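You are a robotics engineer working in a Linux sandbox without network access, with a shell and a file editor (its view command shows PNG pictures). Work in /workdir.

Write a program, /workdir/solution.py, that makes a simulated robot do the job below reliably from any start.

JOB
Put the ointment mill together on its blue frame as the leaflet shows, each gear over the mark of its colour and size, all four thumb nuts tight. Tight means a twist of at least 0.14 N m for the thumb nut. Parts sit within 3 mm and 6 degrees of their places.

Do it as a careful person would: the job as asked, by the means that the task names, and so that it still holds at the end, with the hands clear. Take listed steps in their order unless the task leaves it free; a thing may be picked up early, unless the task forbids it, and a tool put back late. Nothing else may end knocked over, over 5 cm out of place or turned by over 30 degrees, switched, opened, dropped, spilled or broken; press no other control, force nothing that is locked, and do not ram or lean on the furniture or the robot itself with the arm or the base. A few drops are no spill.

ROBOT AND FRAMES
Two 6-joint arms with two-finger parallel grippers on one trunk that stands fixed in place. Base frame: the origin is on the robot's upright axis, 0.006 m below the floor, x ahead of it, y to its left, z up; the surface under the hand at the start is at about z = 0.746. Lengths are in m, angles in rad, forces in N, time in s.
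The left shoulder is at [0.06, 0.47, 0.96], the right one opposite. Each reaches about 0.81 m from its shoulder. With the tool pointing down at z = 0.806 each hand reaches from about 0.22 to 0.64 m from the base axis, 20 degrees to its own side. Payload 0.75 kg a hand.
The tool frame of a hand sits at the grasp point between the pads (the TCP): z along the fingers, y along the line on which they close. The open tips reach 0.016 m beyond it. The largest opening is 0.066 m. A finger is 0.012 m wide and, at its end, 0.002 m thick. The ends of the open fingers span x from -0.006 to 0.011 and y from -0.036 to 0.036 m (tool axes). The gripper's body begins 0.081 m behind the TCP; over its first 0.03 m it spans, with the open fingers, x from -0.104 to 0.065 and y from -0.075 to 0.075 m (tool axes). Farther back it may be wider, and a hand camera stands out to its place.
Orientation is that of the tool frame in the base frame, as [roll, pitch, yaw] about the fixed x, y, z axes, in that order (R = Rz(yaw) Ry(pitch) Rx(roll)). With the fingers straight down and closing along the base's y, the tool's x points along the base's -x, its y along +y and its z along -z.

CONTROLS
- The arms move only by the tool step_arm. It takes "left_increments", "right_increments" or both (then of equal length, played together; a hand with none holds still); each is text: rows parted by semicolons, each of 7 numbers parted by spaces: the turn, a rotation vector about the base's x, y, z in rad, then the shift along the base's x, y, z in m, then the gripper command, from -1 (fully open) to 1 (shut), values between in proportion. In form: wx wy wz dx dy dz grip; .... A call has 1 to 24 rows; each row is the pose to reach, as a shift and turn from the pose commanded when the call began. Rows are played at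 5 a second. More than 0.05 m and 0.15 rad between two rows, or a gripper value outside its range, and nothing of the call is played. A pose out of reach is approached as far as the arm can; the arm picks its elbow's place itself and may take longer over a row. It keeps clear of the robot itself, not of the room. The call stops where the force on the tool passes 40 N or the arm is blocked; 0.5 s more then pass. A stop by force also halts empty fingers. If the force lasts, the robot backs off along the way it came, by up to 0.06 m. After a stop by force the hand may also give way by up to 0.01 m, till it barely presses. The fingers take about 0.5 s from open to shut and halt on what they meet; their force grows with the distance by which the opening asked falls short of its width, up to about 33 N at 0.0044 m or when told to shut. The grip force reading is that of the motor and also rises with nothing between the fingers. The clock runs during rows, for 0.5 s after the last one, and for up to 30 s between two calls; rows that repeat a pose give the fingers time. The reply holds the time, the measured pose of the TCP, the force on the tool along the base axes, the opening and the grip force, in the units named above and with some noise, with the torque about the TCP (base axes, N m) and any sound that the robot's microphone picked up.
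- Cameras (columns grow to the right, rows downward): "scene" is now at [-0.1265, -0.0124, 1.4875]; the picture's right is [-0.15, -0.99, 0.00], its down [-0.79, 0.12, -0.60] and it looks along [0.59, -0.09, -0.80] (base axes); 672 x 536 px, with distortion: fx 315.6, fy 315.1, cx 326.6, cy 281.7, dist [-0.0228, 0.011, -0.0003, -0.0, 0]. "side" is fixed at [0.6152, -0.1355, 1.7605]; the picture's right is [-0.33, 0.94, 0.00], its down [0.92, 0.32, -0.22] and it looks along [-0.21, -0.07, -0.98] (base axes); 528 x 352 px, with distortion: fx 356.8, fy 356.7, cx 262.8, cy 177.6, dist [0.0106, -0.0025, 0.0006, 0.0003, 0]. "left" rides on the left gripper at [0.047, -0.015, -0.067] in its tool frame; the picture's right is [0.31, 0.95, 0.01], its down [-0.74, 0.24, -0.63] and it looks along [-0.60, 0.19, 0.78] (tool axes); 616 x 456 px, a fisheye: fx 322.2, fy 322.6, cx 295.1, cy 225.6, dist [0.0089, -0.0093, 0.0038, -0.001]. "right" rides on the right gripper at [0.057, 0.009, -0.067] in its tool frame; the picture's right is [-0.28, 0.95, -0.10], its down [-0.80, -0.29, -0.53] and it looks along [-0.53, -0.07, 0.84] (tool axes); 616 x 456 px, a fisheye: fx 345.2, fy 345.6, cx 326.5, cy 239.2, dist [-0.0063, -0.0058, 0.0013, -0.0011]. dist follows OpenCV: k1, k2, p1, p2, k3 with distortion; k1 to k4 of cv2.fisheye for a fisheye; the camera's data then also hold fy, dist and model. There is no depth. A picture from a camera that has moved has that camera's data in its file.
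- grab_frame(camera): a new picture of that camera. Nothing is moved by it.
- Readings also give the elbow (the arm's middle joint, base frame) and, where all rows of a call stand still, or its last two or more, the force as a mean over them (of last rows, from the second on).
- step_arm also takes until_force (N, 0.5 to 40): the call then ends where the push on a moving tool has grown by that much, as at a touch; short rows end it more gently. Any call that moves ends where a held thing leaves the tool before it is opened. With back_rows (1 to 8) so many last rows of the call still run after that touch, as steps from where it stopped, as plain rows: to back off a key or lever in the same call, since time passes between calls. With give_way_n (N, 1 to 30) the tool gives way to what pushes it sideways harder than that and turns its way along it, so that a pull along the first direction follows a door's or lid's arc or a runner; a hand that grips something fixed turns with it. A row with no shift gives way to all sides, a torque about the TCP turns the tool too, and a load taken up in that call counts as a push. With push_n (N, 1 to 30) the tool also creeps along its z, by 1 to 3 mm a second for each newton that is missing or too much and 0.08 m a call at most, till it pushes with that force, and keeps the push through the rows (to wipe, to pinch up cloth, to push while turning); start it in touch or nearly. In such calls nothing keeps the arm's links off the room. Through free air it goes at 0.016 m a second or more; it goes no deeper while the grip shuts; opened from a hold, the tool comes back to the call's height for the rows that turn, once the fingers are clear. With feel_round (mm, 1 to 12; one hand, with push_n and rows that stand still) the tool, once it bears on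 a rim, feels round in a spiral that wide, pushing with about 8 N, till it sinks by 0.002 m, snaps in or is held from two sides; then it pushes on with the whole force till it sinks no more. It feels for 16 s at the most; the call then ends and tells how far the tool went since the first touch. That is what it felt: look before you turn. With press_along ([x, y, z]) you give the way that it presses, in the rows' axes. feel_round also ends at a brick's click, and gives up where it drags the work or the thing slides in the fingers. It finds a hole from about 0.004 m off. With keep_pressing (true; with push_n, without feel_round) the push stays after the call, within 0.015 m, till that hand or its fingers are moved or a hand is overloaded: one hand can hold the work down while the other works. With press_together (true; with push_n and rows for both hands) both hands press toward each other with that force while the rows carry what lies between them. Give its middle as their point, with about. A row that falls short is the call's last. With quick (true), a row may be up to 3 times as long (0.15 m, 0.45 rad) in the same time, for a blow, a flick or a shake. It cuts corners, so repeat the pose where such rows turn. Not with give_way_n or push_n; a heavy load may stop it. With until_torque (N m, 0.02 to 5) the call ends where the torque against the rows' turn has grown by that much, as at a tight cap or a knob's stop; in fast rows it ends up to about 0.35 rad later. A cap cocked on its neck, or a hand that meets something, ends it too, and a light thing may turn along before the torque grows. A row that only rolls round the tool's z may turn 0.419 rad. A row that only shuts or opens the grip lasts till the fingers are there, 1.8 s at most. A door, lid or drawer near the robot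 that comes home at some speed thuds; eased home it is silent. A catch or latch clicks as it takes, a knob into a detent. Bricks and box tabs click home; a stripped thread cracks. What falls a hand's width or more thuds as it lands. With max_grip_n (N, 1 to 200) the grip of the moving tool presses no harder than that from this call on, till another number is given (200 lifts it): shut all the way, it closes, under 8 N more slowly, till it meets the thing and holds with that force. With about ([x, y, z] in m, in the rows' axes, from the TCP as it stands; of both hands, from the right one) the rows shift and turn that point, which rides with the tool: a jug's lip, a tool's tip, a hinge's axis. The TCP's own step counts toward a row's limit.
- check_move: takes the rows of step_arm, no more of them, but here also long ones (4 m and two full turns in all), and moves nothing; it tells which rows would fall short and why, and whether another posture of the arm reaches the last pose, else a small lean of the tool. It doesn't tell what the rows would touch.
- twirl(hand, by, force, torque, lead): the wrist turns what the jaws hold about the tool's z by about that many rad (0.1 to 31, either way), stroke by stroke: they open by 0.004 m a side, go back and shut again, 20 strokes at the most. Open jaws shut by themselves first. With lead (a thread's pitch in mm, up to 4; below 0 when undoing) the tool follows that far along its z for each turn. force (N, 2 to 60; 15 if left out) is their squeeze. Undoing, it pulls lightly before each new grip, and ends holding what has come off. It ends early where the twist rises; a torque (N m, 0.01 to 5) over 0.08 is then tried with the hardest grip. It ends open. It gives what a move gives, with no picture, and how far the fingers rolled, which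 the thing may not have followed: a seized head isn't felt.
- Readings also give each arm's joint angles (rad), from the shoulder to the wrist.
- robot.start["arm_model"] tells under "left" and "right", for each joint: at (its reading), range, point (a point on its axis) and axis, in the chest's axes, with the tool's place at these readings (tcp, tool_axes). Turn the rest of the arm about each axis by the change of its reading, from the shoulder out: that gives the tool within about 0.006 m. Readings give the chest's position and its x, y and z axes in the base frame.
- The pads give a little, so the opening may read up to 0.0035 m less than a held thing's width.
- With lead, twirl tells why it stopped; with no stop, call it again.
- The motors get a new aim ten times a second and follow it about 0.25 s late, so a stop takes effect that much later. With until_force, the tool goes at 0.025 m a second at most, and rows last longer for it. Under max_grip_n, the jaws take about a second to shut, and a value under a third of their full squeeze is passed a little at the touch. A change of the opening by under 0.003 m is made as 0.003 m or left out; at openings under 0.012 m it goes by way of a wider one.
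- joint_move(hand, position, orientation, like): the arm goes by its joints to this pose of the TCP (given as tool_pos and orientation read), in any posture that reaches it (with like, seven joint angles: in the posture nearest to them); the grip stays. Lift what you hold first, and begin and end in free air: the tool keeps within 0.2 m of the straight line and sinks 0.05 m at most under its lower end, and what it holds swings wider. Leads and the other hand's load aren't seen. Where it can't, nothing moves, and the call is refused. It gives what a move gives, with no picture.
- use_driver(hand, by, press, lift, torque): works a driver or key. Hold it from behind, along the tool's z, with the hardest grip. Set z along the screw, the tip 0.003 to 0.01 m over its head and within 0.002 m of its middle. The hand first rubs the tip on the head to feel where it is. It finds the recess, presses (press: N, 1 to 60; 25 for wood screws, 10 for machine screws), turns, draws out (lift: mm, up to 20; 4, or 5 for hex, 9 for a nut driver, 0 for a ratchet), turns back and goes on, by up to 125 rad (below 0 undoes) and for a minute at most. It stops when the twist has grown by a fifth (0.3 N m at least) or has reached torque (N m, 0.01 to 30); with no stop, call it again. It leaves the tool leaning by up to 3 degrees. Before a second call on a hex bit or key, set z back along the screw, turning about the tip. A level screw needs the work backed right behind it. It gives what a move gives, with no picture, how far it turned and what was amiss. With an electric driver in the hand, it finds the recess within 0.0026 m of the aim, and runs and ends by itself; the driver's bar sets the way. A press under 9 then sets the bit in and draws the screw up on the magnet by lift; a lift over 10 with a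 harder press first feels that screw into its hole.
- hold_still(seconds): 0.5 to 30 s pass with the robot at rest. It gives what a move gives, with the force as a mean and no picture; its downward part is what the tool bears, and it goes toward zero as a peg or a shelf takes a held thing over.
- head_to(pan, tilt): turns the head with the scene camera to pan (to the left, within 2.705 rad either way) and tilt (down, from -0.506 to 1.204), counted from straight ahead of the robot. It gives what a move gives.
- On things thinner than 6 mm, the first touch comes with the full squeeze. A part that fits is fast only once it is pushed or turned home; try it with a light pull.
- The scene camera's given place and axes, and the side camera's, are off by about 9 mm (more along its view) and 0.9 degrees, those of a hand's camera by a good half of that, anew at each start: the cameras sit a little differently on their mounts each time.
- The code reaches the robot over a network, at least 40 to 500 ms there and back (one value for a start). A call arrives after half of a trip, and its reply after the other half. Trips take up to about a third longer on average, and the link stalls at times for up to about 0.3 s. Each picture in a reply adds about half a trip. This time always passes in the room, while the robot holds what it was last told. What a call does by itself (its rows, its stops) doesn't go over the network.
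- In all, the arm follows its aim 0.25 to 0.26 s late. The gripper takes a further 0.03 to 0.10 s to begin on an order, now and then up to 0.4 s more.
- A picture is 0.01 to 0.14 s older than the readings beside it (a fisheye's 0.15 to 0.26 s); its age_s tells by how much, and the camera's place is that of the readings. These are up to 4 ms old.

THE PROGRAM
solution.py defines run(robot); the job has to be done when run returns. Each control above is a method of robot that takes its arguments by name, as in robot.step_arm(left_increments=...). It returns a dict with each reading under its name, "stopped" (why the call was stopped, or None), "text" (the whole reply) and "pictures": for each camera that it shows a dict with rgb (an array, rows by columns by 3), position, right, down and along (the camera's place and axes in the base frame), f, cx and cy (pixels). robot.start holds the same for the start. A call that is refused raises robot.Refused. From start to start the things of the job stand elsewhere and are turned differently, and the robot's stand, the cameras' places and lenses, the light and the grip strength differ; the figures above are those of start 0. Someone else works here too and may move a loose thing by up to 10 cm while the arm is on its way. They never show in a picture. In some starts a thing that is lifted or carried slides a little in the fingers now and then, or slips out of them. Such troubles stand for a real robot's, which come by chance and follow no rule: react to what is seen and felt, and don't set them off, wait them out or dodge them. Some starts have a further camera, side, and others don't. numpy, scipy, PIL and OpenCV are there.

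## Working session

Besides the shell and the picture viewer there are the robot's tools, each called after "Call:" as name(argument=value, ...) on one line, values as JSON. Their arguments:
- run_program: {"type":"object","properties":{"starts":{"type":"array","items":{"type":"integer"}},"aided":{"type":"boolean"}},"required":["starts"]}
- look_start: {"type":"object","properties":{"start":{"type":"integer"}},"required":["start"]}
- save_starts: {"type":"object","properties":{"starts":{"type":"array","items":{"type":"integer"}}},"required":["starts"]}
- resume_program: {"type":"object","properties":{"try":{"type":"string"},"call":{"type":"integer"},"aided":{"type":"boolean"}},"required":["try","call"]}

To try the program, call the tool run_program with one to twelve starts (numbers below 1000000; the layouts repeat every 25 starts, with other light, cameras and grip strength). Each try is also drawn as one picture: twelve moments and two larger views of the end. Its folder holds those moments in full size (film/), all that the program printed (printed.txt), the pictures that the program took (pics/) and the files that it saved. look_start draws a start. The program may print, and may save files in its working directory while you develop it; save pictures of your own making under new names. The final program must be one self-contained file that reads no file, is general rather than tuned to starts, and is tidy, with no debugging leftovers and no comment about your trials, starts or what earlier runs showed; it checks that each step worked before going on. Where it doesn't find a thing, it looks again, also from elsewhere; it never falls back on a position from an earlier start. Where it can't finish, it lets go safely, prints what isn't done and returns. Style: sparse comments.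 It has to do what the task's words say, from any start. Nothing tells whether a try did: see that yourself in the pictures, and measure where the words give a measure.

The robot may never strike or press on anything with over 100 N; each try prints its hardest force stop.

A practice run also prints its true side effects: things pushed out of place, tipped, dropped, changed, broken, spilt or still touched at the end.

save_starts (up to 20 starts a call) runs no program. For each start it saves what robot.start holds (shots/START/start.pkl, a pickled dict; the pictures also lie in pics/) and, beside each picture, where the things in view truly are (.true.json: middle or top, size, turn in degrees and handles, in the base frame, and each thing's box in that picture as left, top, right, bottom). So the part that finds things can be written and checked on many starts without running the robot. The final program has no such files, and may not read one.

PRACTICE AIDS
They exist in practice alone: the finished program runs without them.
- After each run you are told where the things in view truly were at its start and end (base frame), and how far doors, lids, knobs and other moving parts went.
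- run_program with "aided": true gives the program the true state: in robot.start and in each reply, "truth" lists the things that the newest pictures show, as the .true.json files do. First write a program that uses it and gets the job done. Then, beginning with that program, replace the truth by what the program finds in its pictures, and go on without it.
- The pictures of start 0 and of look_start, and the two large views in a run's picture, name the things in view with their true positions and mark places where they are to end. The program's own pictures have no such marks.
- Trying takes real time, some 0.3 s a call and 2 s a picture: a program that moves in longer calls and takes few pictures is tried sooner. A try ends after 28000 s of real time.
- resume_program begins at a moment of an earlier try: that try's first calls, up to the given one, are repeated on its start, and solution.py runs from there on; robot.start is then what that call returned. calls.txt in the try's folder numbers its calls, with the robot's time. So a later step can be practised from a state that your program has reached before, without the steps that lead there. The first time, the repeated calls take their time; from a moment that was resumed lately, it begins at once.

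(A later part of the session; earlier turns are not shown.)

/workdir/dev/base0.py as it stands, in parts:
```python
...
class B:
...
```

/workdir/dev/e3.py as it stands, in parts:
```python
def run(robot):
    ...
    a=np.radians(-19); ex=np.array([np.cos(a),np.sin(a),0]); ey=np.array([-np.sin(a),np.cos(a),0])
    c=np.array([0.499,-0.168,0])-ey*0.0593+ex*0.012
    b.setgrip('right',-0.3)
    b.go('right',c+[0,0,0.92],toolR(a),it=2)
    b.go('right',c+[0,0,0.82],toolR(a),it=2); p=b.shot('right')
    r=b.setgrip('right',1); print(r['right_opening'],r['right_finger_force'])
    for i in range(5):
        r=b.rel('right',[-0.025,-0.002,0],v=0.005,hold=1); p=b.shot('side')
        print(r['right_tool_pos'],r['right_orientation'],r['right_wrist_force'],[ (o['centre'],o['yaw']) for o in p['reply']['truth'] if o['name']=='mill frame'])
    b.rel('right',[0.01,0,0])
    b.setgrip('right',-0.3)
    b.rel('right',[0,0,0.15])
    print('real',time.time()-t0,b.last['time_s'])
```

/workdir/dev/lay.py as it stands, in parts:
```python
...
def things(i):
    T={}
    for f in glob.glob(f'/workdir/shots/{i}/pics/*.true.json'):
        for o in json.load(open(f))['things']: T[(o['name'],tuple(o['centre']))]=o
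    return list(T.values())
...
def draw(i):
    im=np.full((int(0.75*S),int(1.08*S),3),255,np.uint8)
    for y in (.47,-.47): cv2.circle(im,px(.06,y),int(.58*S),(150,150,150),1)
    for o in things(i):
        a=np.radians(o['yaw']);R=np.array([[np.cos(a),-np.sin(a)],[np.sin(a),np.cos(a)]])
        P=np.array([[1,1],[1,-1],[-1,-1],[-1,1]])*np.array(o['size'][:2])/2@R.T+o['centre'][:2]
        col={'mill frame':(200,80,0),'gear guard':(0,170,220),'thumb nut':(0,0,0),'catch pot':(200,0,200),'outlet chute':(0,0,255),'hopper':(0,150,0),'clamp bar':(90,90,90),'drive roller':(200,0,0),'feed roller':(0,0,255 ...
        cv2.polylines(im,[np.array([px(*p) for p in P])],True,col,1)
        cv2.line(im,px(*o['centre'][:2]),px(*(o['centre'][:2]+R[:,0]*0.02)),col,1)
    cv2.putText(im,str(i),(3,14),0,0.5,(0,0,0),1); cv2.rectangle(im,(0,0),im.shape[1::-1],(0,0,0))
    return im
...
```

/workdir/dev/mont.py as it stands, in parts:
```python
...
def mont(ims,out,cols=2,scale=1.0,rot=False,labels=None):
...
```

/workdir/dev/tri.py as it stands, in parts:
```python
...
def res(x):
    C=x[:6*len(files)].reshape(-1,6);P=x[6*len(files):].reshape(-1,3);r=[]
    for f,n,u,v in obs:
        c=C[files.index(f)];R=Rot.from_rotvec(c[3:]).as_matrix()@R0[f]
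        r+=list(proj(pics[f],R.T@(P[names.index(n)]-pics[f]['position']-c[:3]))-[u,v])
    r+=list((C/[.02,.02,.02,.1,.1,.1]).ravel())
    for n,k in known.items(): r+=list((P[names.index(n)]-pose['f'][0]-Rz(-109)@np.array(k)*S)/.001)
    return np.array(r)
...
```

View /workdir/tmp/m.png

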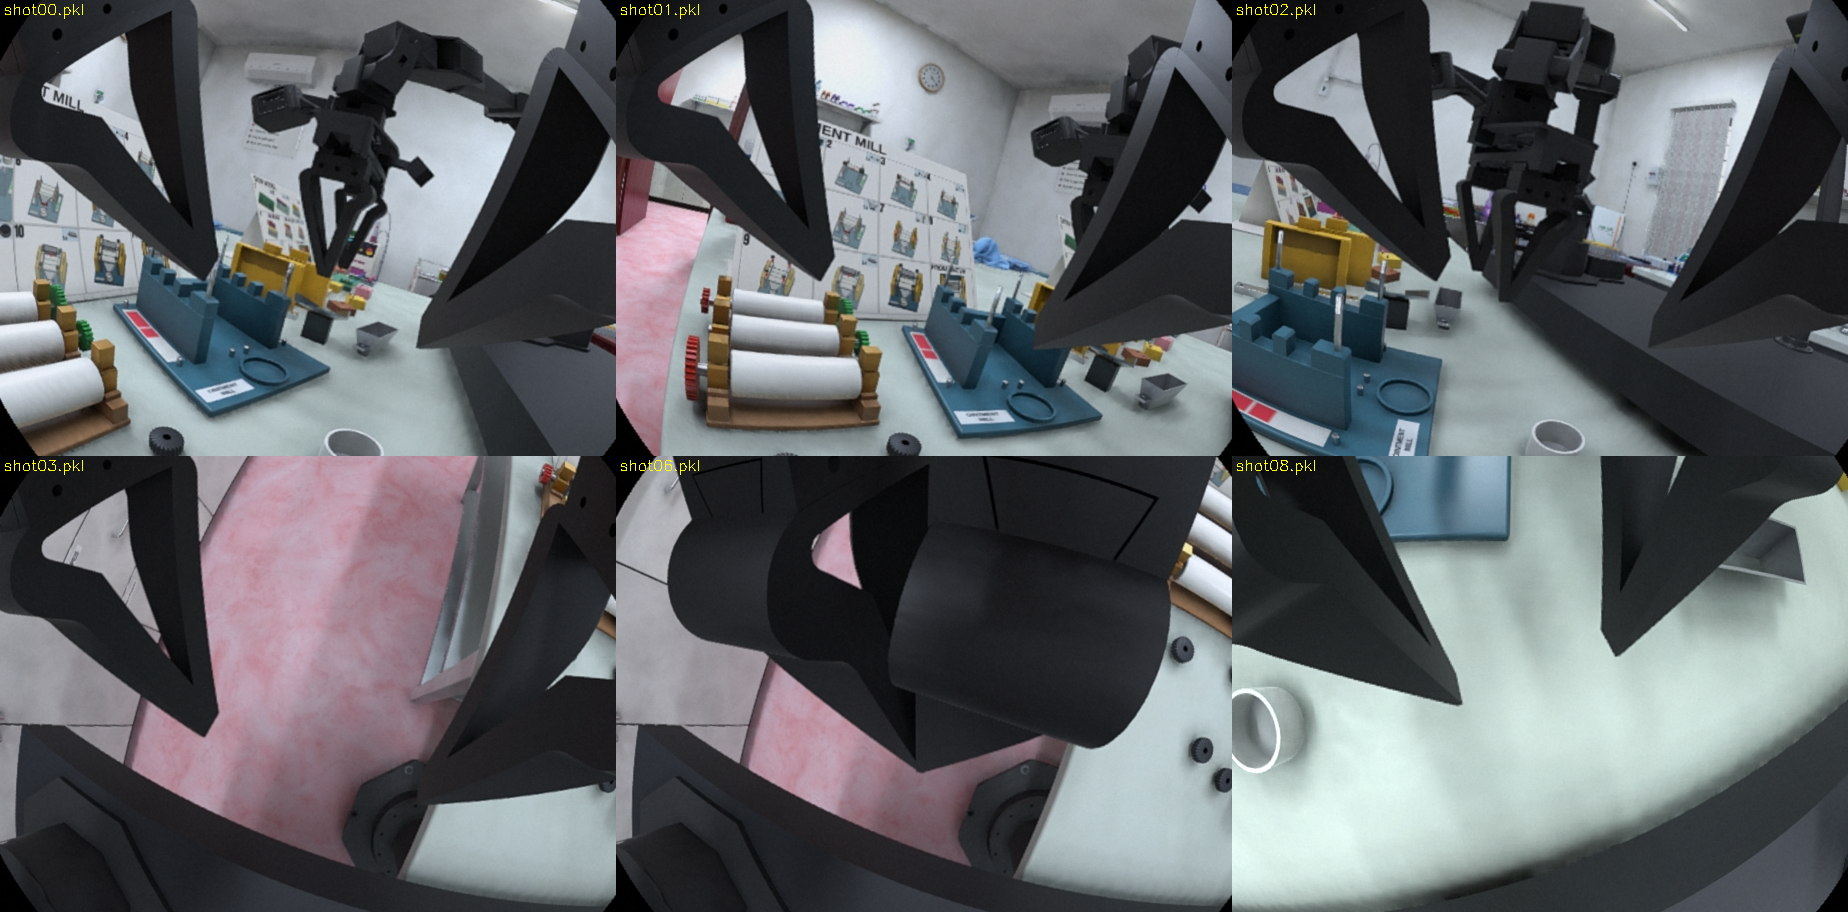

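```bash
cd /workdir; mkdir -p src
cat > src/a_geom.py <<'EOF'
"""Assembles the ointment mill: fits 3D models of the parts to the pictures and steers each part home by sight."""
import itertools

import cv2
import numpy as np
from scipy.spatial import ConvexHull
from scipy.spatial.transform import Rotation

MM = 0.001
DEG = np.pi / 180
EX, EY, EZ = np.eye(3)
HANDS = ("left", "right")
OTHER = {"left": "right", "right": "left"}


class Trouble(Exception):
    """A step did not work."""


# ---------------------------------------------------------------- poses

def norm(v):
    return np.linalg.norm(v, axis=-1)


def unit(v):
    v = np.asarray(v, float)
    return v / np.maximum(norm(v), 1e-12)[..., None]


def wrap(angle):
    return (angle + np.pi) % (2 * np.pi) - np.pi


def rot(vector):
    return cv2.Rodrigues(np.asarray(vector, float))[0]


def rotvec(R):
    return Rotation.from_matrix(R[:3, :3]).as_rotvec()


def pose(p=(0, 0, 0), R=None):
    T = np.eye(4)
    T[:3, 3] = p
    if R is not None:
        T[:3, :3] = R
    return T


def flat_pose(x, y, z, yaw):
    return pose((x, y, z), rot(EZ * yaw))


def inv(T):
    return pose(-T[:3, :3].T @ T[:3, 3], T[:3, :3].T)


def apply(T, points):
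    return np.asarray(points, float) @ T[:3, :3].T + T[:3, 3]


def shifted(T, d):
    return pose(T[:3, 3] + d, T[:3, :3])


def nudged(T, step):
    return pose(T[:3, 3] + step[:3], rot(step[3:]) @ T[:3, :3])


def turned(T, vector, point):
    R = rot(vector)
    return pose(point + R @ (T[:3, 3] - point), R @ T[:3, :3])


def gap(A, B):
    """The shift and turn that take pose B to pose A."""
    return np.r_[A[:3, 3] - B[:3, 3], rotvec(A[:3, :3] @ B[:3, :3].T)]


def yaw_of(T):
    return np.arctan2(T[1, 0] - T[0, 1], T[0, 0] + T[1, 1])


def tilt_of(T):
    return np.arccos(np.clip(T[2, 2], -1, 1))


def swing(a, b):
    """The shortest turn from direction a to direction b."""
    axis = np.cross(a, b)
    if norm(axis) < 1e-9:
        return np.zeros(3) if a @ b > 0 else np.pi * unit(np.cross(a, np.eye(3)[np.argmin(abs(a))]))
    return unit(axis) * np.arctan2(norm(axis), a @ b)


EOF
cat > src/b_shape.py <<'EOF'
# ---------------------------------------------------------------- shapes

class Shape:
    """A solid made of convex pieces (given in mm), sampled along the edges that a camera can see."""

    def __init__(self, spacing=3.0):
        self.spacing = spacing
        self.pieces, self.planes, self.paints, self.rows = [], [], [], []

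    def _sample(self, centres, tangents, n1=0.0, n2=0.0, radius=0.0, side=0.0, piece=-1, weight=1.0):
        rows = np.zeros((len(centres), 16))
        rows[:, 0:3], rows[:, 3:6], rows[:, 6:9], rows[:, 9:12] = centres, tangents, n1, n2
        rows[:, 12:] = radius, side, piece, weight
        self.rows.append(rows)

    def _between(self, a, b):
        count = max(1, round(norm(b - a) / self.spacing))
        return a + (np.arange(count)[:, None] + 0.5) / count * (b - a)

    def _spokes(self, axis, radius, count=None):
        count = count or max(12, round(2 * np.pi * radius / self.spacing))
        u = unit(np.cross(axis, np.eye(3)[np.argmin(abs(axis))]))
        angle = np.arange(count)[:, None] * 2 * np.pi / count
        return np.cos(angle) * u + np.sin(angle) * np.cross(axis, u)

    def solid(self, corners, paint):
        hull = ConvexHull(corners)
        self.pieces.append(hull.points[hull.vertices])
        self.planes.append(np.unique(hull.equations.round(5), axis=0))
        self.paints.append(paint)
        return hull

    def block(self, corners, paint, bevel=0.0):
        hull = self.solid(np.array(corners, float), paint)
        for i, neighbours in enumerate(hull.neighbors):
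            for j in neighbours[neighbours > i]:
                n1, n2 = hull.equations[[i, j], :3]
                a, b = hull.points[np.intersect1d(hull.simplices[i], hull.simplices[j])]
                if n1 @ n2 < 0.97 and norm(b - a) > 3.1:
                    centres = self._between(a, b) - bevel * (n1 + n2) / (1 + n1 @ n2)
                    self._sample(centres, unit(b - a), n1, n2, bevel, piece=len(self.pieces) - 1)

    def box(self, xs, ys, zs, paint, bevel=0.0):
        self.block(list(itertools.product(xs, ys, zs)), paint, bevel)

    def prism(self, xs, outline, paint, bevel=0.0):
        self.block([(x, y, z) for x in xs for y, z in outline], paint, bevel)

    def drum(self, a, b, radius, paint, bevel=0.0, weight=1.0, rims=(True, True)):
        a, b = np.array(a, float), np.array(b, float)
        axis = unit(b - a)
        rim = radius * self._spokes(axis, radius, 16 if radius > 8 else 8)
        self.solid(np.vstack([a + rim, b + rim]), paint)
        piece = len(self.pieces) - 1
        for side in (-1, 1):
            self._sample(self._between(a + bevel * axis, b - bevel * axis), axis, radius=radius, side=side,
                         piece=piece, weight=weight)
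        spokes = self._spokes(axis, radius)
        for end, out, wanted in zip((a, b), (-axis, axis), rims):
            if wanted:
                self._sample(end - bevel * out + (radius - bevel) * spokes, np.cross(axis, spokes), spokes, out,
                             bevel, piece=piece, weight=weight)

    def ring(self, centre, axis, radius, weight=1.0):
        spokes = self._spokes(axis, radius)
        self._sample(np.array(centre) + radius * spokes, np.cross(axis, spokes), axis, axis, weight=weight)

    def patch(self, xs, ys, z):
        corners = np.array([(xs[0], ys[0], z), (xs[1], ys[0], z), (xs[1], ys[1], z), (xs[0], ys[1], z)], float)
        for a, b in zip(corners, np.roll(corners, 1, 0)):
            self._sample(self._between(a, b), unit(b - a), EZ, EZ)

    def finish(self):
        self.first = np.cumsum([0] + [len(p) for p in self.planes[:-1]])
        self.faces = np.vstack(self.planes) * [1, 1, 1, MM]
        self.pieces = [p * MM for p in self.pieces]
        self.corners = np.vstack(self.pieces)
        self.corners = self.corners[ConvexHull(self.corners).vertices]
        self.middle = (self.corners.min(0) + self.corners.max(0)) / 2
        self.reach = norm(self.corners - self.middle).max()
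        rows = np.vstack(self.rows)
        rows[:, [0, 1, 2, 12]] *= MM
        rows = rows[self._is_crease(rows)]
        self.centre, self.tangent, self.n1, self.n2 = (rows[:, i:i + 3] for i in (0, 3, 6, 9))
        self.radius, self.side, self.piece, self.weight = rows[:, 12:].T
        return self

    def _is_crease(self, rows):
        """False for edges that lie inside the solid or in a flat joint between two pieces."""
        n1, n2 = rows[:, 6:9], rows[:, 9:12]
        corner = rows[:, :3] + rows[:, 12:13] * (n1 + n2) / (1 + (n1 * n2).sum(1, keepdims=True))
        across = np.cross(rows[:, 3:6], n1)
        filled = sum((self.distance(corner + 0.1 * MM * (np.cos(a) * n1 + np.sin(a) * across)) < 0).astype(int)
                     for a in (np.arange(24) + 0.5) * np.pi / 12)
        return (rows[:, 13] != 0) | (rows[:, 14] < 0) | ((filled != 12) & (filled < 23))

    def distance(self, points):
        """About how far points lie outside the solid (below 0 inside)."""
        height = points @ self.faces[:, :3].T + self.faces[:, 3]
        return np.maximum.reduceat(height, self.first, axis=1).min(1)

    def crossings(self, eye, points, grow):
        """For each point and piece, where the line from the eye enters the piece (0 to 1, or infinity)."""
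        start = self.faces[:, :3] @ eye + self.faces[:, 3] - grow
        rate = (points - eye) @ self.faces[:, :3].T
        rate[abs(rate) < 1e-12] = 1e-12
        t = -start / rate
        enter = np.maximum.reduceat(np.where(rate < 0, t, 0), self.first, axis=1)
        leave = np.minimum.reduceat(np.where(rate > 0, t, 1), self.first, axis=1)
        return np.where(np.maximum(enter, 0) < np.minimum(leave, 1), enter, np.inf)

    def outline(self, eye):
        """The edge points seen from the eye: places, tangents, weights and outward directions of contours."""
        sight = eye - self.centre
        sight -= (sight * self.tangent).sum(1, keepdims=True) * self.tangent
        lean = np.minimum(self.radius / np.maximum(norm(sight), 1e-9), 1)[:, None]
        sight = unit(sight)
        front1, front2 = (sight * self.n1).sum(1), (sight * self.n2).sum(1)
        bisector = unit(self.n1 + self.n2)
        out = np.cross(self.tangent, sight)
        out *= np.where(self.side != 0, self.side, np.sign((out * bisector).sum(1)))[:, None]
        out = out * np.sqrt(1 - lean ** 2) + sight * lean
        contour = (self.side != 0) | (front1 * front2 < 0)
        points = self.centre + self.radius[:, None] * np.where(contour[:, None], out, bisector)
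        seen = np.flatnonzero((contour & (lean[:, 0] < 0.9)) | (np.minimum(front1, front2) > 0.1))
        hidden = np.isfinite(self.crossings(eye, points[seen] + 0.6 * MM * sight[seen], -0.4 * MM))
        hidden &= self.piece[seen, None] != np.arange(len(self.pieces))
        seen = seen[~hidden.any(1)]
        weight = self.weight * np.where(contour | (self.piece < 0), 1, 0.5)
        return points[seen], self.tangent[seen], weight[seen], seen


EOF
cat > dev/models_p.py <<'EOF'
PAR=dict(
 f=dict(bev=1.,wi=53.,wo=71.,y0=-48.,y1=112.,zs=65.,zt=86.,yc=32.,pitch=38.,sw=11.5,ch=2.,cv=4.,ry0=88.,ry1=108.,rz=62.,sx=62.,sy=70.,sr=3.,gx=88.,gy=75.,gz=22.,gr=3.,cx=12.,cy=-44.,cz=22.,ry=-88.,ri=26.,ro=29.,rh=14.,
   lx0=-98.,lx1=-35.,ly0=-108.,ly1=-88.,mx0=76.,mx1=94.,sx0=74.,sx1=96.,sy0=-32.,sy1=96.,g1=13.,g2=21.,r1=12.,r2=22.,pz=10.,wb=0.5),
 r=dict(hl=50.,r=18.,b0=55.,b1=69.,bw=11.,bz0=-13.,bz1=13.,tw=6.,t0=55.,t1=69.,g0=79.,g1=87.,gs=14.5,rs=13.,gb=21.,rb=22.,bev=1.,rbev=1.,tz=30.),
 b=dict(h=10.,hy=70.,hr=3.7,py=19.,pr=2.5,bev=.5,w=9.),
 g=dict(h=103.,t=3.,py=66.,tx0=-3.,tx1=3.,ty=22.,rt=3.,bev=.5,z0=0.1,w=11.,l=82.),
 h=dict(tx=51.,ty=23.,bx=44.,by=11.,t=2.,ez0=19.,ez1=22.,ey=10.,hx=62.,hr=3.5,h=42.),
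 c=dict(px=21.,py0=-2.,py1=15.,pz0=44.,pz1=54.,fx=18.,bx=47.5,fz=39.,bz=62.,t=2.,wh=11.,wt=2.,fy=-22.,by=21.),
 p=dict(r=25.,ri=22.,h=32.,bev=.3),
 n=dict(r=12.4,h=16.,hr=3.2,bev=2.,z0=0.))
def frame_shape(p):
    s = Shape(4.0)
    s.box((-102, 102), (-119, 119), (0, p.pz), "blue", p.bev)
    s.box((-p.wi, p.wi), (p.ry0, p.ry1), (p.pz, p.rz), "blue", p.wb)
    for side in (-1, 1):
        xs = (p.wi * side, p.wo * side)
        s.box(xs, (p.y0, p.y1), (p.pz, p.zs), "blue", p.wb)
        ends=[p.y0]+[p.yc+k*p.pitch+d for k in (-1,0,1) for d in (-p.sw,p.sw)]+[p.y1]
        for i in range(4):
            a,b=ends[2*i:2*i+2]
            s.prism(xs,[(a,p.zs),(b,p.zs),(a,p.zt-p.cv),(b,p.zt-p.cv),(a+p.ch*(i>0),p.zt),(b-p.ch*(i<3),p.zt)],"blue",p.wb)
        for end in (-1, 1):
            s.drum((p.sx * side, p.yc + p.sy * end, p.zt), (p.sx * side, p.yc + p.sy * end, 134), p.sr, "steel", 0.8)
            s.drum((p.gx * side, p.yc + p.gy * end, p.pz), (p.gx * side, p.yc + p.gy * end, p.gz), p.gr, "steel", 0.8)
        s.drum((p.cx * side, p.cy, p.pz), (p.cx * side, p.cy, p.cz), p.gr, "steel", 0.8)
        s.patch((p.sx0 * side, p.sx1 * side), (p.sy0, p.sy1), p.pz+.2)
    for side,y,half in ((1,-1,p.g1),(1,0,p.g2),(-1,0,p.r1),(-1,1,p.r2)):
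        y=p.yc+y*p.pitch
        s.patch((p.mx0*side,p.mx1*side),(y-half,y+half),p.pz+.2)
    s.patch((p.lx0,p.lx1),(p.ly0,p.ly1),p.pz+.2)
    s.ring((0,p.ry,p.rh),EZ,p.ri); s.drum((0,p.ry,p.pz),(0,p.ry,p.rh),p.ro,"blue")
    return s.finish()
def roller_shape(p,red,green):
    s=Shape()
    s.drum((-p.hl,0,0),(p.hl,0,0),p.r,"white",p.rbev)
    for side,gear,paint in ((-1,red,"red"),(1,green,"green")):
        s.box((p.b0*side,p.b1*side),(-p.bw,p.bw),(p.bz0,p.bz1),"brass",p.bev)
        s.box((p.t0*side,p.t1*side),(-p.tw,p.tw),(p.bz1,p.tz),"brass",p.bev)
        if gear: s.drum((p.g0*side,0,0),(p.g1*side,0,0),gear,paint,weight=0.5)
    return s.finish()
def bar_shape(p):
    s=Shape()
    s.box((-p.w,p.w),(-80,80),(0,p.h),"steel",p.bev)
    s.drum((0,p.py,p.h),(0,p.py,21),p.pr,"steel",0.8)
    for y in (-p.hy,p.hy): s.ring((0,y,p.h),EZ,p.hr,1.5)
    return s.finish()
def guard_shape(p):
    s=Shape(4.)
    s.box((p.w-p.t,p.w),(-p.py,p.py),(p.z0,p.h-p.rt),"yellow",p.bev)
    s.box((-p.w,p.w),(-p.l,p.l),(p.h-p.rt,p.h),"yellow",p.bev)
    for e in (-1,1): s.box((-p.w,p.w),(p.py*e,p.l*e),(0,p.h-p.rt),"yellow",p.bev)
    s.box((p.tx0,p.tx1),(-p.ty,p.ty),(p.h,121),"yellow",1)
    return s.finish()
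def hopper_shape(p):
    s=Shape()
    c=[(1,1),(1,-1),(-1,-1),(-1,1)]
    for i in range(4):
        s.block([(a*(x-d),b*(y-d),z) for a,b in (c[i],c[i-1]) for x,y,z in ((p.bx,p.by,0),(p.tx,p.ty,p.h)) for d in (0,p.t)],"steel")
    for e in (-1,1):
        s.box((e*(p.bx+(p.tx-p.bx)*p.ez0/42-.5),71*e),(-p.ey,p.ey),(p.ez0,p.ez1),"steel")
        s.ring((p.hx*e,0,p.ez1),EZ,p.hr)
    return s.finish()
def chute_shape(p):
    s=Shape()
    s.prism((-p.px,p.px),[(p.py0,0),(p.py1,0),(p.py0,p.pz0),(p.py1,p.pz1)],"black",0.5)
    ends=((p.fx,p.fy,p.fz),(p.bx,p.by,p.bz))
    s.block([(e*x,y,z-d) for x,y,z in ends for e in (-1,1) for d in (0,p.t)],"steel")
    for e in (-1,1): s.block([(e*(x-w),y,z+d) for x,y,z in ends for w in (0,p.wt) for d in (0,p.wh)],"steel")
    return s.finish()
def pot_shape(p):
    s=Shape()
    s.drum((0,0,0),(0,0,p.h),p.r,"white",p.bev); s.ring((0,0,p.h),EZ,p.ri)
    return s.finish()
def nut_shape(p):
    s=Shape(2.)
    s.drum((0,0,p.z0),(0,0,p.h),p.r,"black",p.bev); s.ring((0,0,p.h),EZ,p.hr)
    return s.finish()
from types import SimpleNamespace as NS
BUILD={'mill frame':('f',frame_shape),'drive roller':('r',lambda p:roller_shape(p,p.rs,p.gb)),'feed roller':('r',lambda p:roller_shape(p,p.rb,0)),'outlet roller':('r',lambda p:roller_shape(p,0,p.gs)),
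 'clamp bar':('b',bar_shape),'gear guard':('g',guard_shape),'hopper':('h',hopper_shape),'outlet chute':('c',chute_shape),'catch pot':('p',pot_shape),'thumb nut':('n',nut_shape)}
def build(name,par=None):
    k,f=BUILD[name]; return f(NS(**(par or PAR[k])))
EOF
cat > src/d_view.py <<'EOF'
# ---------------------------------------------------------------- pictures

def camera_pose(picture):
    u, _, vt = np.linalg.svd(np.array([picture["right"], picture["down"], picture["along"]]).T)
    return pose(picture["position"], u @ vt)


class Body:
    """A shape at a pose."""

    def __init__(self, shape, T, scale=1.0):
        self.shape, self.T, self.scale = shape, T, scale

    def local(self, points):
        return apply(inv(self.T), points) / self.scale

    def world(self, points):
        return apply(self.T, np.asarray(points) * self.scale)

    @property
    def middle(self):
        return self.world(self.shape.middle)

    def hides(self, eye, points, grow):
        eye, points = self.local(eye), self.local(points)
        near = norm(np.cross(unit(points - eye), self.shape.middle - eye)) < self.shape.reach + grow
        if near.any():
            near[near] = np.isfinite(self.shape.crossings(eye, points[near], grow)).any(1)
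        return near


class View:
    """A picture with its lens and the pose of its camera."""

    def __init__(self, picture, T):
        self.T = T
        self.rgb = np.ascontiguousarray(picture["rgb"], dtype=np.uint8)
        self.size = np.array(self.rgb.shape[1::-1])
        self.focal = np.array([picture["f"], picture.get("fy", picture["f"])])
        self.centre = np.array([picture["cx"], picture["cy"]])
        self.fisheye = picture.get("model") == "fisheye"
        self.dist = np.r_[picture.get("dist", ()), np.zeros(5)]
        self.image = cv2.GaussianBlur(np.sqrt(self.rgb.astype(np.float32) + 12) * 20, (0, 0), 0.6)
        self.free = np.zeros(self.rgb.shape[:2], np.uint8)
        self.free[3:-3, 3:-3] = 1
        if self.fisheye:
            rows, columns = np.indices(self.free.shape)
            self.free[np.hypot(columns - self.size[0] / 2, rows - self.size[1] / 2) > 0.44 * norm(self.size)] = 0

    @property
    def eye(self):
        return self.T[:3, 3]

    def _lens(self, points):
        x, y, z = np.moveaxis(points, -1, 0)
        k = self.dist
        if self.fisheye:
            r = np.maximum(np.hypot(x, y), 1e-9)
            angle = np.arctan2(r, z)
            a2 = np.minimum(angle * angle, 2)
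            gain = angle * (1 + a2 * (k[0] + a2 * (k[1] + a2 * (k[2] + a2 * k[3])))) / r
            return np.stack([x * gain, y * gain], -1)
        x, y = x / np.maximum(z, 1e-3), y / np.maximum(z, 1e-3)
        r2 = np.minimum(x * x + y * y, 3)
        gain = 1 + r2 * (k[0] + r2 * (k[1] + r2 * k[4])) + 2 * k[2] * y + 2 * k[3] * x
        return np.stack([x * gain + k[3] * r2, y * gain + k[2] * r2], -1)

    def project(self, points):
        return self._lens((points - self.eye) @ self.T[:3, :3]) * self.focal + self.centre

    def rays(self, pixels):
        wanted = (np.asarray(pixels, float) - self.centre) / self.focal
        guess = wanted.copy()
        for _ in range(5):
            r = np.maximum(norm(guess), 1e-9)[..., None]
            ray = np.concatenate([guess, r / np.tan(r) if self.fisheye else np.ones_like(r)], -1)
            guess = guess + wanted - self._lens(ray)
        return unit(ray) @ self.T[:3, :3].T

    def cell(self, pixels):
        index = np.clip(np.rint(pixels), 0, self.size - 1).astype(np.intp)
        return index[..., 1], index[..., 0]

    def shows(self, pixels):
        return self.free[self.cell(pixels)] > 0

    def edges(self, body, others=()):
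        """The body's visible edge points: places, tangents, weights and sample numbers."""
        points, tangents, weights, index = body.shape.outline(body.local(self.eye))
        points, tangents = body.world(points), tangents @ body.T[:3, :3].T
        keep = self.shows(self.project(points)) & (norm(np.cross(unit(points - self.eye), tangents)) > 0.2)
        for other in others:
            if other is not body and keep.any():
                ends = points[keep] + 2 * MM * unit(self.eye - points[keep])
                keep[keep] = ~other.hides(self.eye, ends, 0.3 * MM)
        return points[keep], tangents[keep], weights[keep], index[keep]

    def normals(self, points, tangents):
        along = unit(self.project(points + 1e-4 * tangents) - self.project(points))
        return np.stack([-along[..., 1], along[..., 0]], -1)

    def slopes(self, points, normals):
        """Pixels along each normal for a metre that its point moves."""
        pixels = self.project(points)
        return np.stack([((self.project(points + 1e-5 * e) - pixels) * normals).sum(1) for e in np.eye(3)], 1) / 1e-5

    def steps(self, pixels, normals, span, count=4):
        """Offsets and strengths of the clearest changes of colour along each normal."""
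        offsets = np.arange(-span - 1.5, span + 1.6, 0.5)
        line = pixels[:, None] + offsets[:, None] * normals[:, None]
        along = (normals[:, ::-1] * [1, -1])[:, None]
        profile = sum(cv2.remap(self.image, (line + d * along).astype(np.float32), None, cv2.INTER_CUBIC,
                                borderMode=cv2.BORDER_REPLICATE) for d in (-1.5, -0.5, 0.5, 1.5)) / 4
        change = norm(profile[:, 2:] - profile[:, :-2]) / np.sqrt(3)
        before, here, after = change[:, :-2], change[:, 1:-1], change[:, 2:]
        nearby = cv2.dilate(change, np.ones((1, 11), np.uint8))[:, 1:-1]
        peak = (here > before) & (here >= after) & (here > 0.35 * nearby) & self.shows(line[:, 2:-2])
        place = offsets[2:-2] + 0.25 * (after - before) / np.maximum(2 * here - before - after, 1e-6)
        strength = np.where(peak, here, 0)
        best = np.argsort(-strength, 1)[:, :count]
        strength = np.take_along_axis(strength, best, 1)
        return np.where(strength > 0, np.take_along_axis(place, best, 1), 99), strength


EOF
cat > dev/fitm.py <<'EOF'
import sys,pickle,json,glob,os
for f in ('src/a_geom.py','src/b_shape.py','dev/models_p.py','src/d_view.py'): exec(open('/workdir/'+f).read())
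sys.path.insert(0,'/workdir/dev'); from mont import mont; from lay import things
from scipy.spatial import cKDTree
np.set_printoptions(precision=2,suppress=True,linewidth=200)
S=0.9567
def from_truth(o,S):
    sh=build(o['name']); T=flat_pose(*o['centre'],o['yaw']*DEG); m=sh.middle.copy()
    if 'roller' in o['name']: m=np.array({'d':(0,0,4),'f':(-7.5,0,3.5),'o':(7.5,0,6)}[o['name'][0]])*MM
    b=Body(sh,T@pose(-m*S),S); b.name=o['name']; b.T0=b.T.copy()
    if 'roller' not in o['name']: b.T[2,3]=b.T0[2,3]=0.7457
    return b
def darkmask(v):
    g=cv2.GaussianBlur(v.rgb,(0,0),1.5).astype(int); d=((g.max(2)<75)&(g.max(2)-g.min(2)<14)).astype(np.uint8)
    d=cv2.morphologyEx(d,cv2.MORPH_OPEN,np.ones((3,3),np.uint8))
    n,l=cv2.connectedComponents(d); m=np.isin(l,[k for k in np.unique(l[-3]) if k]).astype(np.uint8)
    v.free[cv2.dilate(m,np.ones((11,11),np.uint8))>0]=0
def overlay(v,bodies,sc=2,focus=None,pad=15,size=None,others=None):
    P=[v.project(v.edges(b,others or bodies)[0]) for b in bodies]
    x0,y0,x1,y1=0,0,*v.size
    if focus is not None:
        q=v.project(focus.world(focus.shape.corners)); x0,y0=np.maximum(q.min(0)-pad,0).astype(int); x1,y1=np.minimum(q.max(0)+pad,v.size).astype(int)
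    if size: sc=min(size[0]/(x1-x0),size[1]/(y1-y0))
    im=cv2.resize(v.rgb[y0:y1,x0:x1,::-1],None,fx=sc,fy=sc,interpolation=cv2.INTER_CUBIC)
    im=(255*(im/255.)**0.75).astype(np.uint8)
    for p in np.vstack(P): cv2.circle(im,tuple(np.rint(((p-[x0,y0]+.5)*sc-.5)*8).astype(int).tolist()),9,(255,0,255),-1,cv2.LINE_AA,3)
    return im
def load():
    if os.path.exists('/workdir/dev/par.json'):
        for k,d in json.load(open('/workdir/dev/par.json')).items(): PAR[k].update({a:b for a,b in d.items() if a in PAR[k]})
    bodies=[from_truth(o,S) for o in sorted(things(0),key=lambda o:(o['name'],o['centre'])) if o['name'] in BUILD]
    views={}
    st=pickle.load(open('/workdir/dev/fit.pkl','rb')) if os.path.exists('/workdir/dev/fit.pkl') else dict(v={f:pose(*c) for f,c in pickle.load(open('/workdir/dev/cams0.pkl','rb')).items()},b=[b.T for b in bodies])
    for b,T in zip(bodies,st['b']): b.T=T
    for f,T in st['v'].items():
        p=pickle.load(open('/workdir/'+f,'rb')); v=View(p,T); v.T0=camera_pose(p); darkmask(v); views[f]=v
    return bodies,views
def save(bodies,views):
    pickle.dump(dict(v={f:v.T for f,v in views.items()},b=[b.T for b in bodies]),open('/workdir/dev/fit.pkl','wb')); json.dump(PAR,open('/workdir/dev/par.json','w'))
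def solve(bodies,views,sched,groups='',movebodies=True,psig=1.):
    views=list(views); keys=[(k,a) for k in groups for a in PAR[k]]; nb=len(bodies);nv=len(views);N=6*(nb+nv)+len(keys)
    for span,sigs in sched:
        D={}
        for name in {b.name for b in bodies}:
            sh=build(name)
            for b in bodies:
                if b.name==name:b.shape=sh
            D[name]={i:build(name,{**PAR[k],a:PAR[k][a]+.02}) for i,(k,a) in enumerate(keys) if k==BUILD[name][0]}
            ft=lambda s:np.c_[s.centre*1000,s.n1+s.n2,s.side*5,abs(s.tangent)*5,s.radius*1000]
            D[name]={i:(s2,cKDTree(ft(s2)).query(ft(sh))[1]) for i,s2 in D[name].items()}
        J=[];O=[];W=[];St=[]
        for iv,v in enumerate(views):
            for ib,b in enumerate(bodies):
                if norm(b.middle-v.eye)>0.45: continue
                P,t,w,idx=v.edges(b,bodies)
                if len(P)<5: continue
                n=v.normals(P,t);g=v.slopes(P,n);o,st=v.steps(v.project(P),n,span)
                j=np.zeros((len(P),N),np.float32); j[:,6*ib:6*ib+6]=np.c_[g,np.cross(P-b.T[:3,3],g)]; j[:,6*(nb+iv):6*(nb+iv)+6]=-np.c_[g,np.cross(P-v.eye,g)]
                sh=b.shape; out=unit(b.local(P)-sh.centre[idx])
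                for i,(s2,m) in D[b.name].items():
                    d=s2.centre[m[idx]]-sh.centre[idx]+out*(s2.radius[m[idx]]-sh.radius[idx])[:,None]
                    d-=(d*sh.tangent[idx]).sum(1)[:,None]*sh.tangent[idx]; d[norm(d)>1e-4]=0
                    j[:,6*(nb+nv)+i]=((d@b.T[:3,:3].T*S/.02)*g).sum(1)
                J.append(j);O.append(o);W.append(w);St.append(st)
        J=np.vstack(J).astype(float);O=np.vstack(O);W=np.concatenate(W);St=np.vstack(St);q=St**2/(St**2+16)
        x0=np.concatenate([gap(b.T0,b.T) for b in bodies]+[gap(v.T0,v.T) for v in views]+[np.zeros(len(keys))])
        sg=np.concatenate([([3e-4,3e-4,3e-4,.01,.01,.005] if 'roller' in b.name else [2e-4,2e-4,1e-5,1e-4,1e-4,.004]) for b in bodies]+[[.01]*3+[.05]*3]*nv+[np.ones(len(keys))*psig])
        if not movebodies: x0[:6*nb]=0;sg[:6*nb]=1e-7
        x=np.zeros(N)
        for sig in sigs:
            for it in range(3):
                r=O-(J@x)[:,None];l=q*np.exp(-.5*(r/sig)**2);k=l.argmax(1);ar=np.arange(len(k));w=W*l[ar,k]/sig**2*.3
                H=J.T@(J*w[:,None])+np.diag(sg**-2.); x=np.linalg.solve(H,J.T@(w*O[ar,k])+x0/sg**2)
        for i,b in enumerate(bodies+views): b.T=nudged(b.T,x[6*i:6*i+6])
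        for i,(k_,a) in enumerate(keys): PAR[k_][a]+=x[6*(nb+nv)+i]
        for k_ in groups:
            for a in PAR[k_]:
                if 'bev' in a or a=='wb': PAR[k_][a]=max(PAR[k_][a],0.01)
    for b in bodies: b.shape=build(b.name)
    return (W*l[ar,k]).sum()/W.sum()
def show(groups):
    for k in groups: print(k,' '.join('%s=%.1f'%x for x in PAR[k].items()))
EOF
cat > tmp/t.py <<'EOF'
exec(open('dev/fitm.py').read())
bodies,views=load()
print(solve(bodies,views.values(),[(8,(4,2)),(5,(2,1))]))
print(solve(bodies,views.values(),[(8,(4,3)),(6,(3,2)),(5,(2,1.5)),(4,(1.5,1))],'fbghc')); show('fbghc'); save(bodies,views)
fr=[b for b in bodies if b.name=='mill frame'][0]
mont([overlay(views['runs/004_start0/shot%02d.pkl'%i],bodies,focus=fr,size=(950,950)) for i in (4,5)],'tmp/m.png',rot=True)
EOF
time python3 tmp/t.py
```

```text
0.589130496370561
0.7647825298849878
f bev=5.1 wi=53.2 wo=69.9 y0=-46.7 y1=108.3 zs=69.4 zt=87.6 yc=31.0 pitch=37.0 sw=11.6 ch=1.7 cv=2.3 ry0=89.2 ry1=109.0 rz=57.3 sx=61.9 sy=69.1 sr=2.8 gx=87.3 gy=74.0 gz=22.4 gr=2.7 cx=12.1 cy=-43.1 cz=22.2 ry=-88.3 ri=27.7 ro=27.6 rh=15.5 lx0=-97.2 lx1=-34.7 ly0=-107.2 ly1=-86.8 mx0=76.3 mx1=93.9 sx0=73.9 sx1=96.3 sy0=-34.2 sy1=96.0 g1=12.0 g2=20.7 r1=11.4 r2=22.0 pz=11.8 wb=0.7
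b h=11.2 hy=69.0 hr=3.2 py=18.4 pr=2.6 bev=0.0 w=8.8
g h=100.2 t=2.9 py=65.9 tx0=-0.9 tx1=3.5 ty=21.7 rt=0.7 bev=0.2 z0=0.2 w=10.9 l=81.6
h tx=49.9 ty=23.1 bx=43.8 by=8.3 t=2.2 ez0=18.1 ez1=21.1 ey=9.7 hx=61.9 hr=3.6 h=41.3
c px=21.8 py0=-3.5 py1=14.4 pz0=44.0 pz1=53.5 fx=18.5 bx=48.5 fz=40.5 bz=60.6 t=3.3 wh=11.9 wt=2.5 fy=-22.4 by=21.5
real	0m19.471s
user	0m35.855s
sys	0m0.664s
```

View /workdir/tmp/m.png

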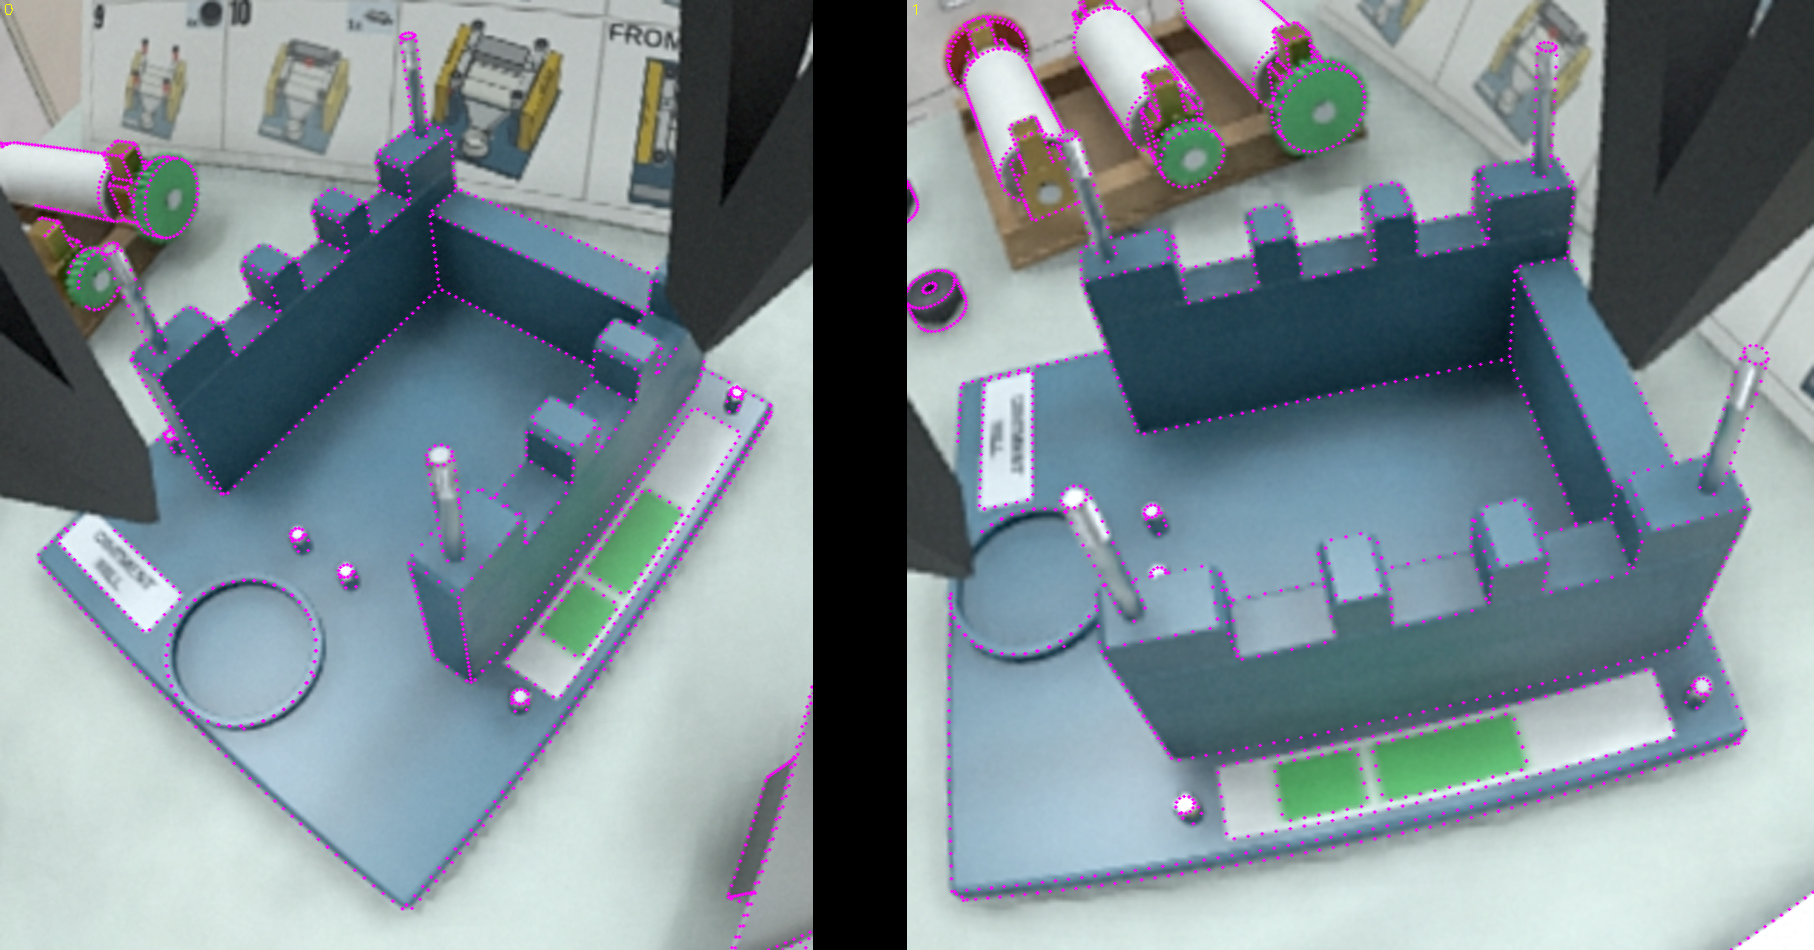

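```bash
cd /workdir; export OMP_NUM_THREADS=1 OPENBLAS_NUM_THREADS=1
sed -i "s/keys=\[(k,a) for k in groups for a in PAR\[k\]\]/keys=[(k,a) for k in groups for a in PAR[k] if k+'.'+a not in FIX]/; s/^S=0.9567/S=0.9567\nFIX={'f.bev','f.pz','r.tz'}/" dev/fitm.py
cat > tmp/t.py <<'EOF'
exec(open('dev/fitm.py').read())
bodies,views=load()
PAR['f'].update(bev=1.2,pz=12,ri=26.3,ro=29.3,rh=16); PAR['g'].update(h=101,rt=3); PAR['r'].update(bz0=-12,hl=50)
for b in bodies: b.shape=build(b.name)
print(solve(bodies,views.values(),[(5,(2,1))]))
for f in ['runs/004_start0/shot06.pkl']+['runs/005_start0/shot%02d.pkl'%i for i in range(32)]:
    if f in views or '29' in f: continue
    p=pickle.load(open(f,'rb')); v=View(p,camera_pose(p)); v.T0=v.T.copy(); darkmask(v)
    best=(0,None)
    for dz in (-2,0,2):
        v.T=nudged(v.T0,np.r_[0,0,-.003,0,0,dz*DEG])
        s=solve(bodies,[v],[(20,(12,8)),(12,(6,4)),(6,(3,2,1))],movebodies=False)
        if s>best[0]: best=(s,v.T)
    v.T=best[1]; print(f[-6:-4],round(best[0],2),gap(v.T,v.T0)*[1e3,1e3,1e3,57,57,57])
    if best[0]>0.5: views[f]=v
save(bodies,views)
EOF
time python3 tmp/t.py
```

```text
0.7414671569430353
06 0.71 [ 7.58 -0.94 -5.67 -1.36  0.06 -1.85]
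00 0.63 [ 0.84  1.2   0.96 -4.23 -0.26  2.53]
01 0.62 [-3.28  0.2   2.76 -4.72  1.14  1.85]
02 0.39 [-3.04 -3.62 -0.05 -1.22 -1.53  3.54]
03 0.39 [ 0.01 -3.08  8.14  1.    0.28  4.32]
04 0.38 [-10.58  -1.18  -0.43  -1.78  -2.59   2.94]
05 0.38 [ 1.11  5.04 -2.24 -2.62 -1.12  1.52]
06 0.56 [ 1.8   1.65 -0.08 -3.59 -0.76  3.49]
07 0.47 [ 3.57 -1.54 -2.24 -1.16 -0.    3.18]
08 0.69 [-0.91 -3.33 -1.8  -3.24  1.2   3.21]
09 0.71 [-3.26 -2.34  2.9  -3.31  2.16  3.36]
10 0.55 [-3.21 -1.13  0.74 -1.91  2.45  2.57]
11 0.23 [  6.13  -2.69 -12.02   0.38  -0.53   1.35]
13 0.68 [ 8.68  0.6  -5.64 -0.94 -0.09 -1.6 ]
21 0.72 [ 6.1   3.97 -4.87 -0.97  0.56 -1.5 ]
22 0.72 [ 6.43  4.1  -4.81 -0.52  0.63 -1.46]
26 0.71 [ 4.93  4.7  -6.   -1.29  0.73 -1.57]
27 0.74 [ 1.47  9.36 -3.89  0.02  0.88 -1.04]
28 0.72 [-4.14  8.99 -2.36 -0.39  1.3  -1.25]
30 0.77 [-1.52  4.97 -4.54 -1.33 -0.14 -1.85]
31 0.68 [-1.16  5.56 -3.55 -1.28 -0.37 -1.52]
real	0m37.525s
user	0m37.017s
sys	0m0.263s
```

```bash
cd /workdir; export OMP_NUM_THREADS=1 OPENBLAS_NUM_THREADS=1
cat > tmp/t.py <<'EOF'
exec(open('dev/fitm.py').read())
bodies,views=load()
F='runs/005_start0/shot%02d.pkl'
rng=np.random.default_rng(0)
for i in (2,3,4,5,7,10,11):
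    f=F%i
    p=pickle.load(open(f,'rb')); v=View(p,camera_pose(p)); v.T0=v.T.copy(); darkmask(v)
    best=(0,None)
    for k in range(12):
        u=views[F%[0,9][k%2]]
        v.T=nudged(v.T0@inv(u.T0)@u.T,np.r_[0,0,0,rng.normal(0,.02,3)*(k>1)])
        s=solve(bodies,[v],[(12,(6,4)),(8,(4,3)),(6,(3,2,1))],movebodies=False)
        if s>best[0]: best=(s,v.T)
        if s>.6: break
    v.T=best[1]; print(f[-6:-4],round(best[0],2),gap(v.T,v.T0)*[1e3,1e3,1e3,57,57,57])
    if best[0]>0.5: views[f]=v
print(solve(bodies,views.values(),[(8,(4,3)),(6,(3,2))],'rpn'))
print(solve(bodies,views.values(),[(5,(2,1.5)),(4,(1.5,1)),(3,(1,.8))],'fbghcrpn',psig=.3)); show('fbghcrpn'); save(bodies,views)
N=lambda n,k=0:[b for b in bodies if b.name==n][k]
mont([overlay(views[F%i],bodies,focus=N(n),size=(920,560)) for i,n in ((1,'feed roller'),(3,'outlet roller'),(5,'outlet roller'),(4,'drive roller'))],'tmp/m.png',rot=True)
EOF
time python3 tmp/t.py
```

```text
02 0.62 [-2.13  1.04  1.28 -3.7  -0.19  3.76]
03 0.3 [-10.34   1.63  -5.42  -1.56   2.01   6.47]
04 0.61 [-2.59 -0.34 -1.26 -3.31  0.09  2.8 ]
05 0.65 [ 0.17 -4.61  1.3  -4.63 -0.54  0.84]
07 0.59 [-2.09 -0.81  3.19 -4.11  0.65  3.33]
10 0.67 [-4.28 -0.24 -3.59 -2.55  2.    2.64]
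11 0.27 [ 6.26 -4.95  0.08 -3.99  7.49  3.01]
0.8366074880056226
0.7223306805708143
f bev=1.2 wi=53.3 wo=70.1 y0=-47.2 y1=108.2 zs=70.0 zt=88.2 yc=30.7 pitch=37.0 sw=11.5 ch=1.9 cv=2.2 ry0=89.0 ry1=109.0 rz=57.6 sx=62.1 sy=69.2 sr=2.8 gx=87.3 gy=74.1 gz=22.0 gr=3.1 cx=12.1 cy=-43.3 cz=22.2 ry=-87.6 ri=26.4 ro=28.8 rh=16.6 lx0=-97.3 lx1=-34.8 ly0=-107.8 ly1=-87.3 mx0=76.3 mx1=93.9 sx0=73.8 sx1=96.4 sy0=-34.5 sy1=95.9 g1=12.0 g2=20.7 r1=11.0 r2=21.9 pz=12.0 wb=0.9
b h=11.6 hy=69.1 hr=3.1 py=18.5 pr=2.6 bev=0.0 w=8.9
g h=100.6 t=3.0 py=65.9 tx0=-1.1 tx1=3.3 ty=21.6 rt=1.6 bev=0.4 z0=0.2 w=10.9 l=81.7
h tx=50.0 ty=23.1 bx=43.9 by=8.2 t=2.2 ez0=18.2 ez1=21.5 ey=9.7 hx=61.9 hr=3.6 h=41.9
c px=21.8 py0=-3.4 py1=14.2 pz0=44.0 pz1=53.5 fx=18.6 bx=48.6 fz=40.9 bz=61.2 t=3.3 wh=11.9 wt=2.6 fy=-22.6 by=21.4
r hl=52.3 r=18.2 b0=54.3 b1=69.9 bw=10.8 bz0=-12.5 bz1=12.5 tw=5.8 t0=54.8 t1=69.7 g0=78.1 g1=85.7 gs=14.2 rs=12.9 gb=22.7 rb=24.2 bev=0.0 rbev=1.8 tz=30.0
p r=25.0 ri=22.2 h=32.2 bev=0.0
n r=13.1 h=16.4 hr=2.9 bev=2.5 z0=4.8Traceback (most recent call last):
  File "/workdir/tmp/t.py", line 20, in <module>
    mont([overlay(views[F%i],bodies,focus=N(n),size=(920,560)) for i,n in ((1,'feed roller'),(3,'outlet roller'),(5,'outlet roller'),(4,'drive roller'))],'tmp/m.png',rot=True)
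                  ~~~~~^^^^^
KeyError: 'runs/005_start0/shot03.pkl'

real	0m50.548s
user	0m49.102s
sys	0m1.171s
```

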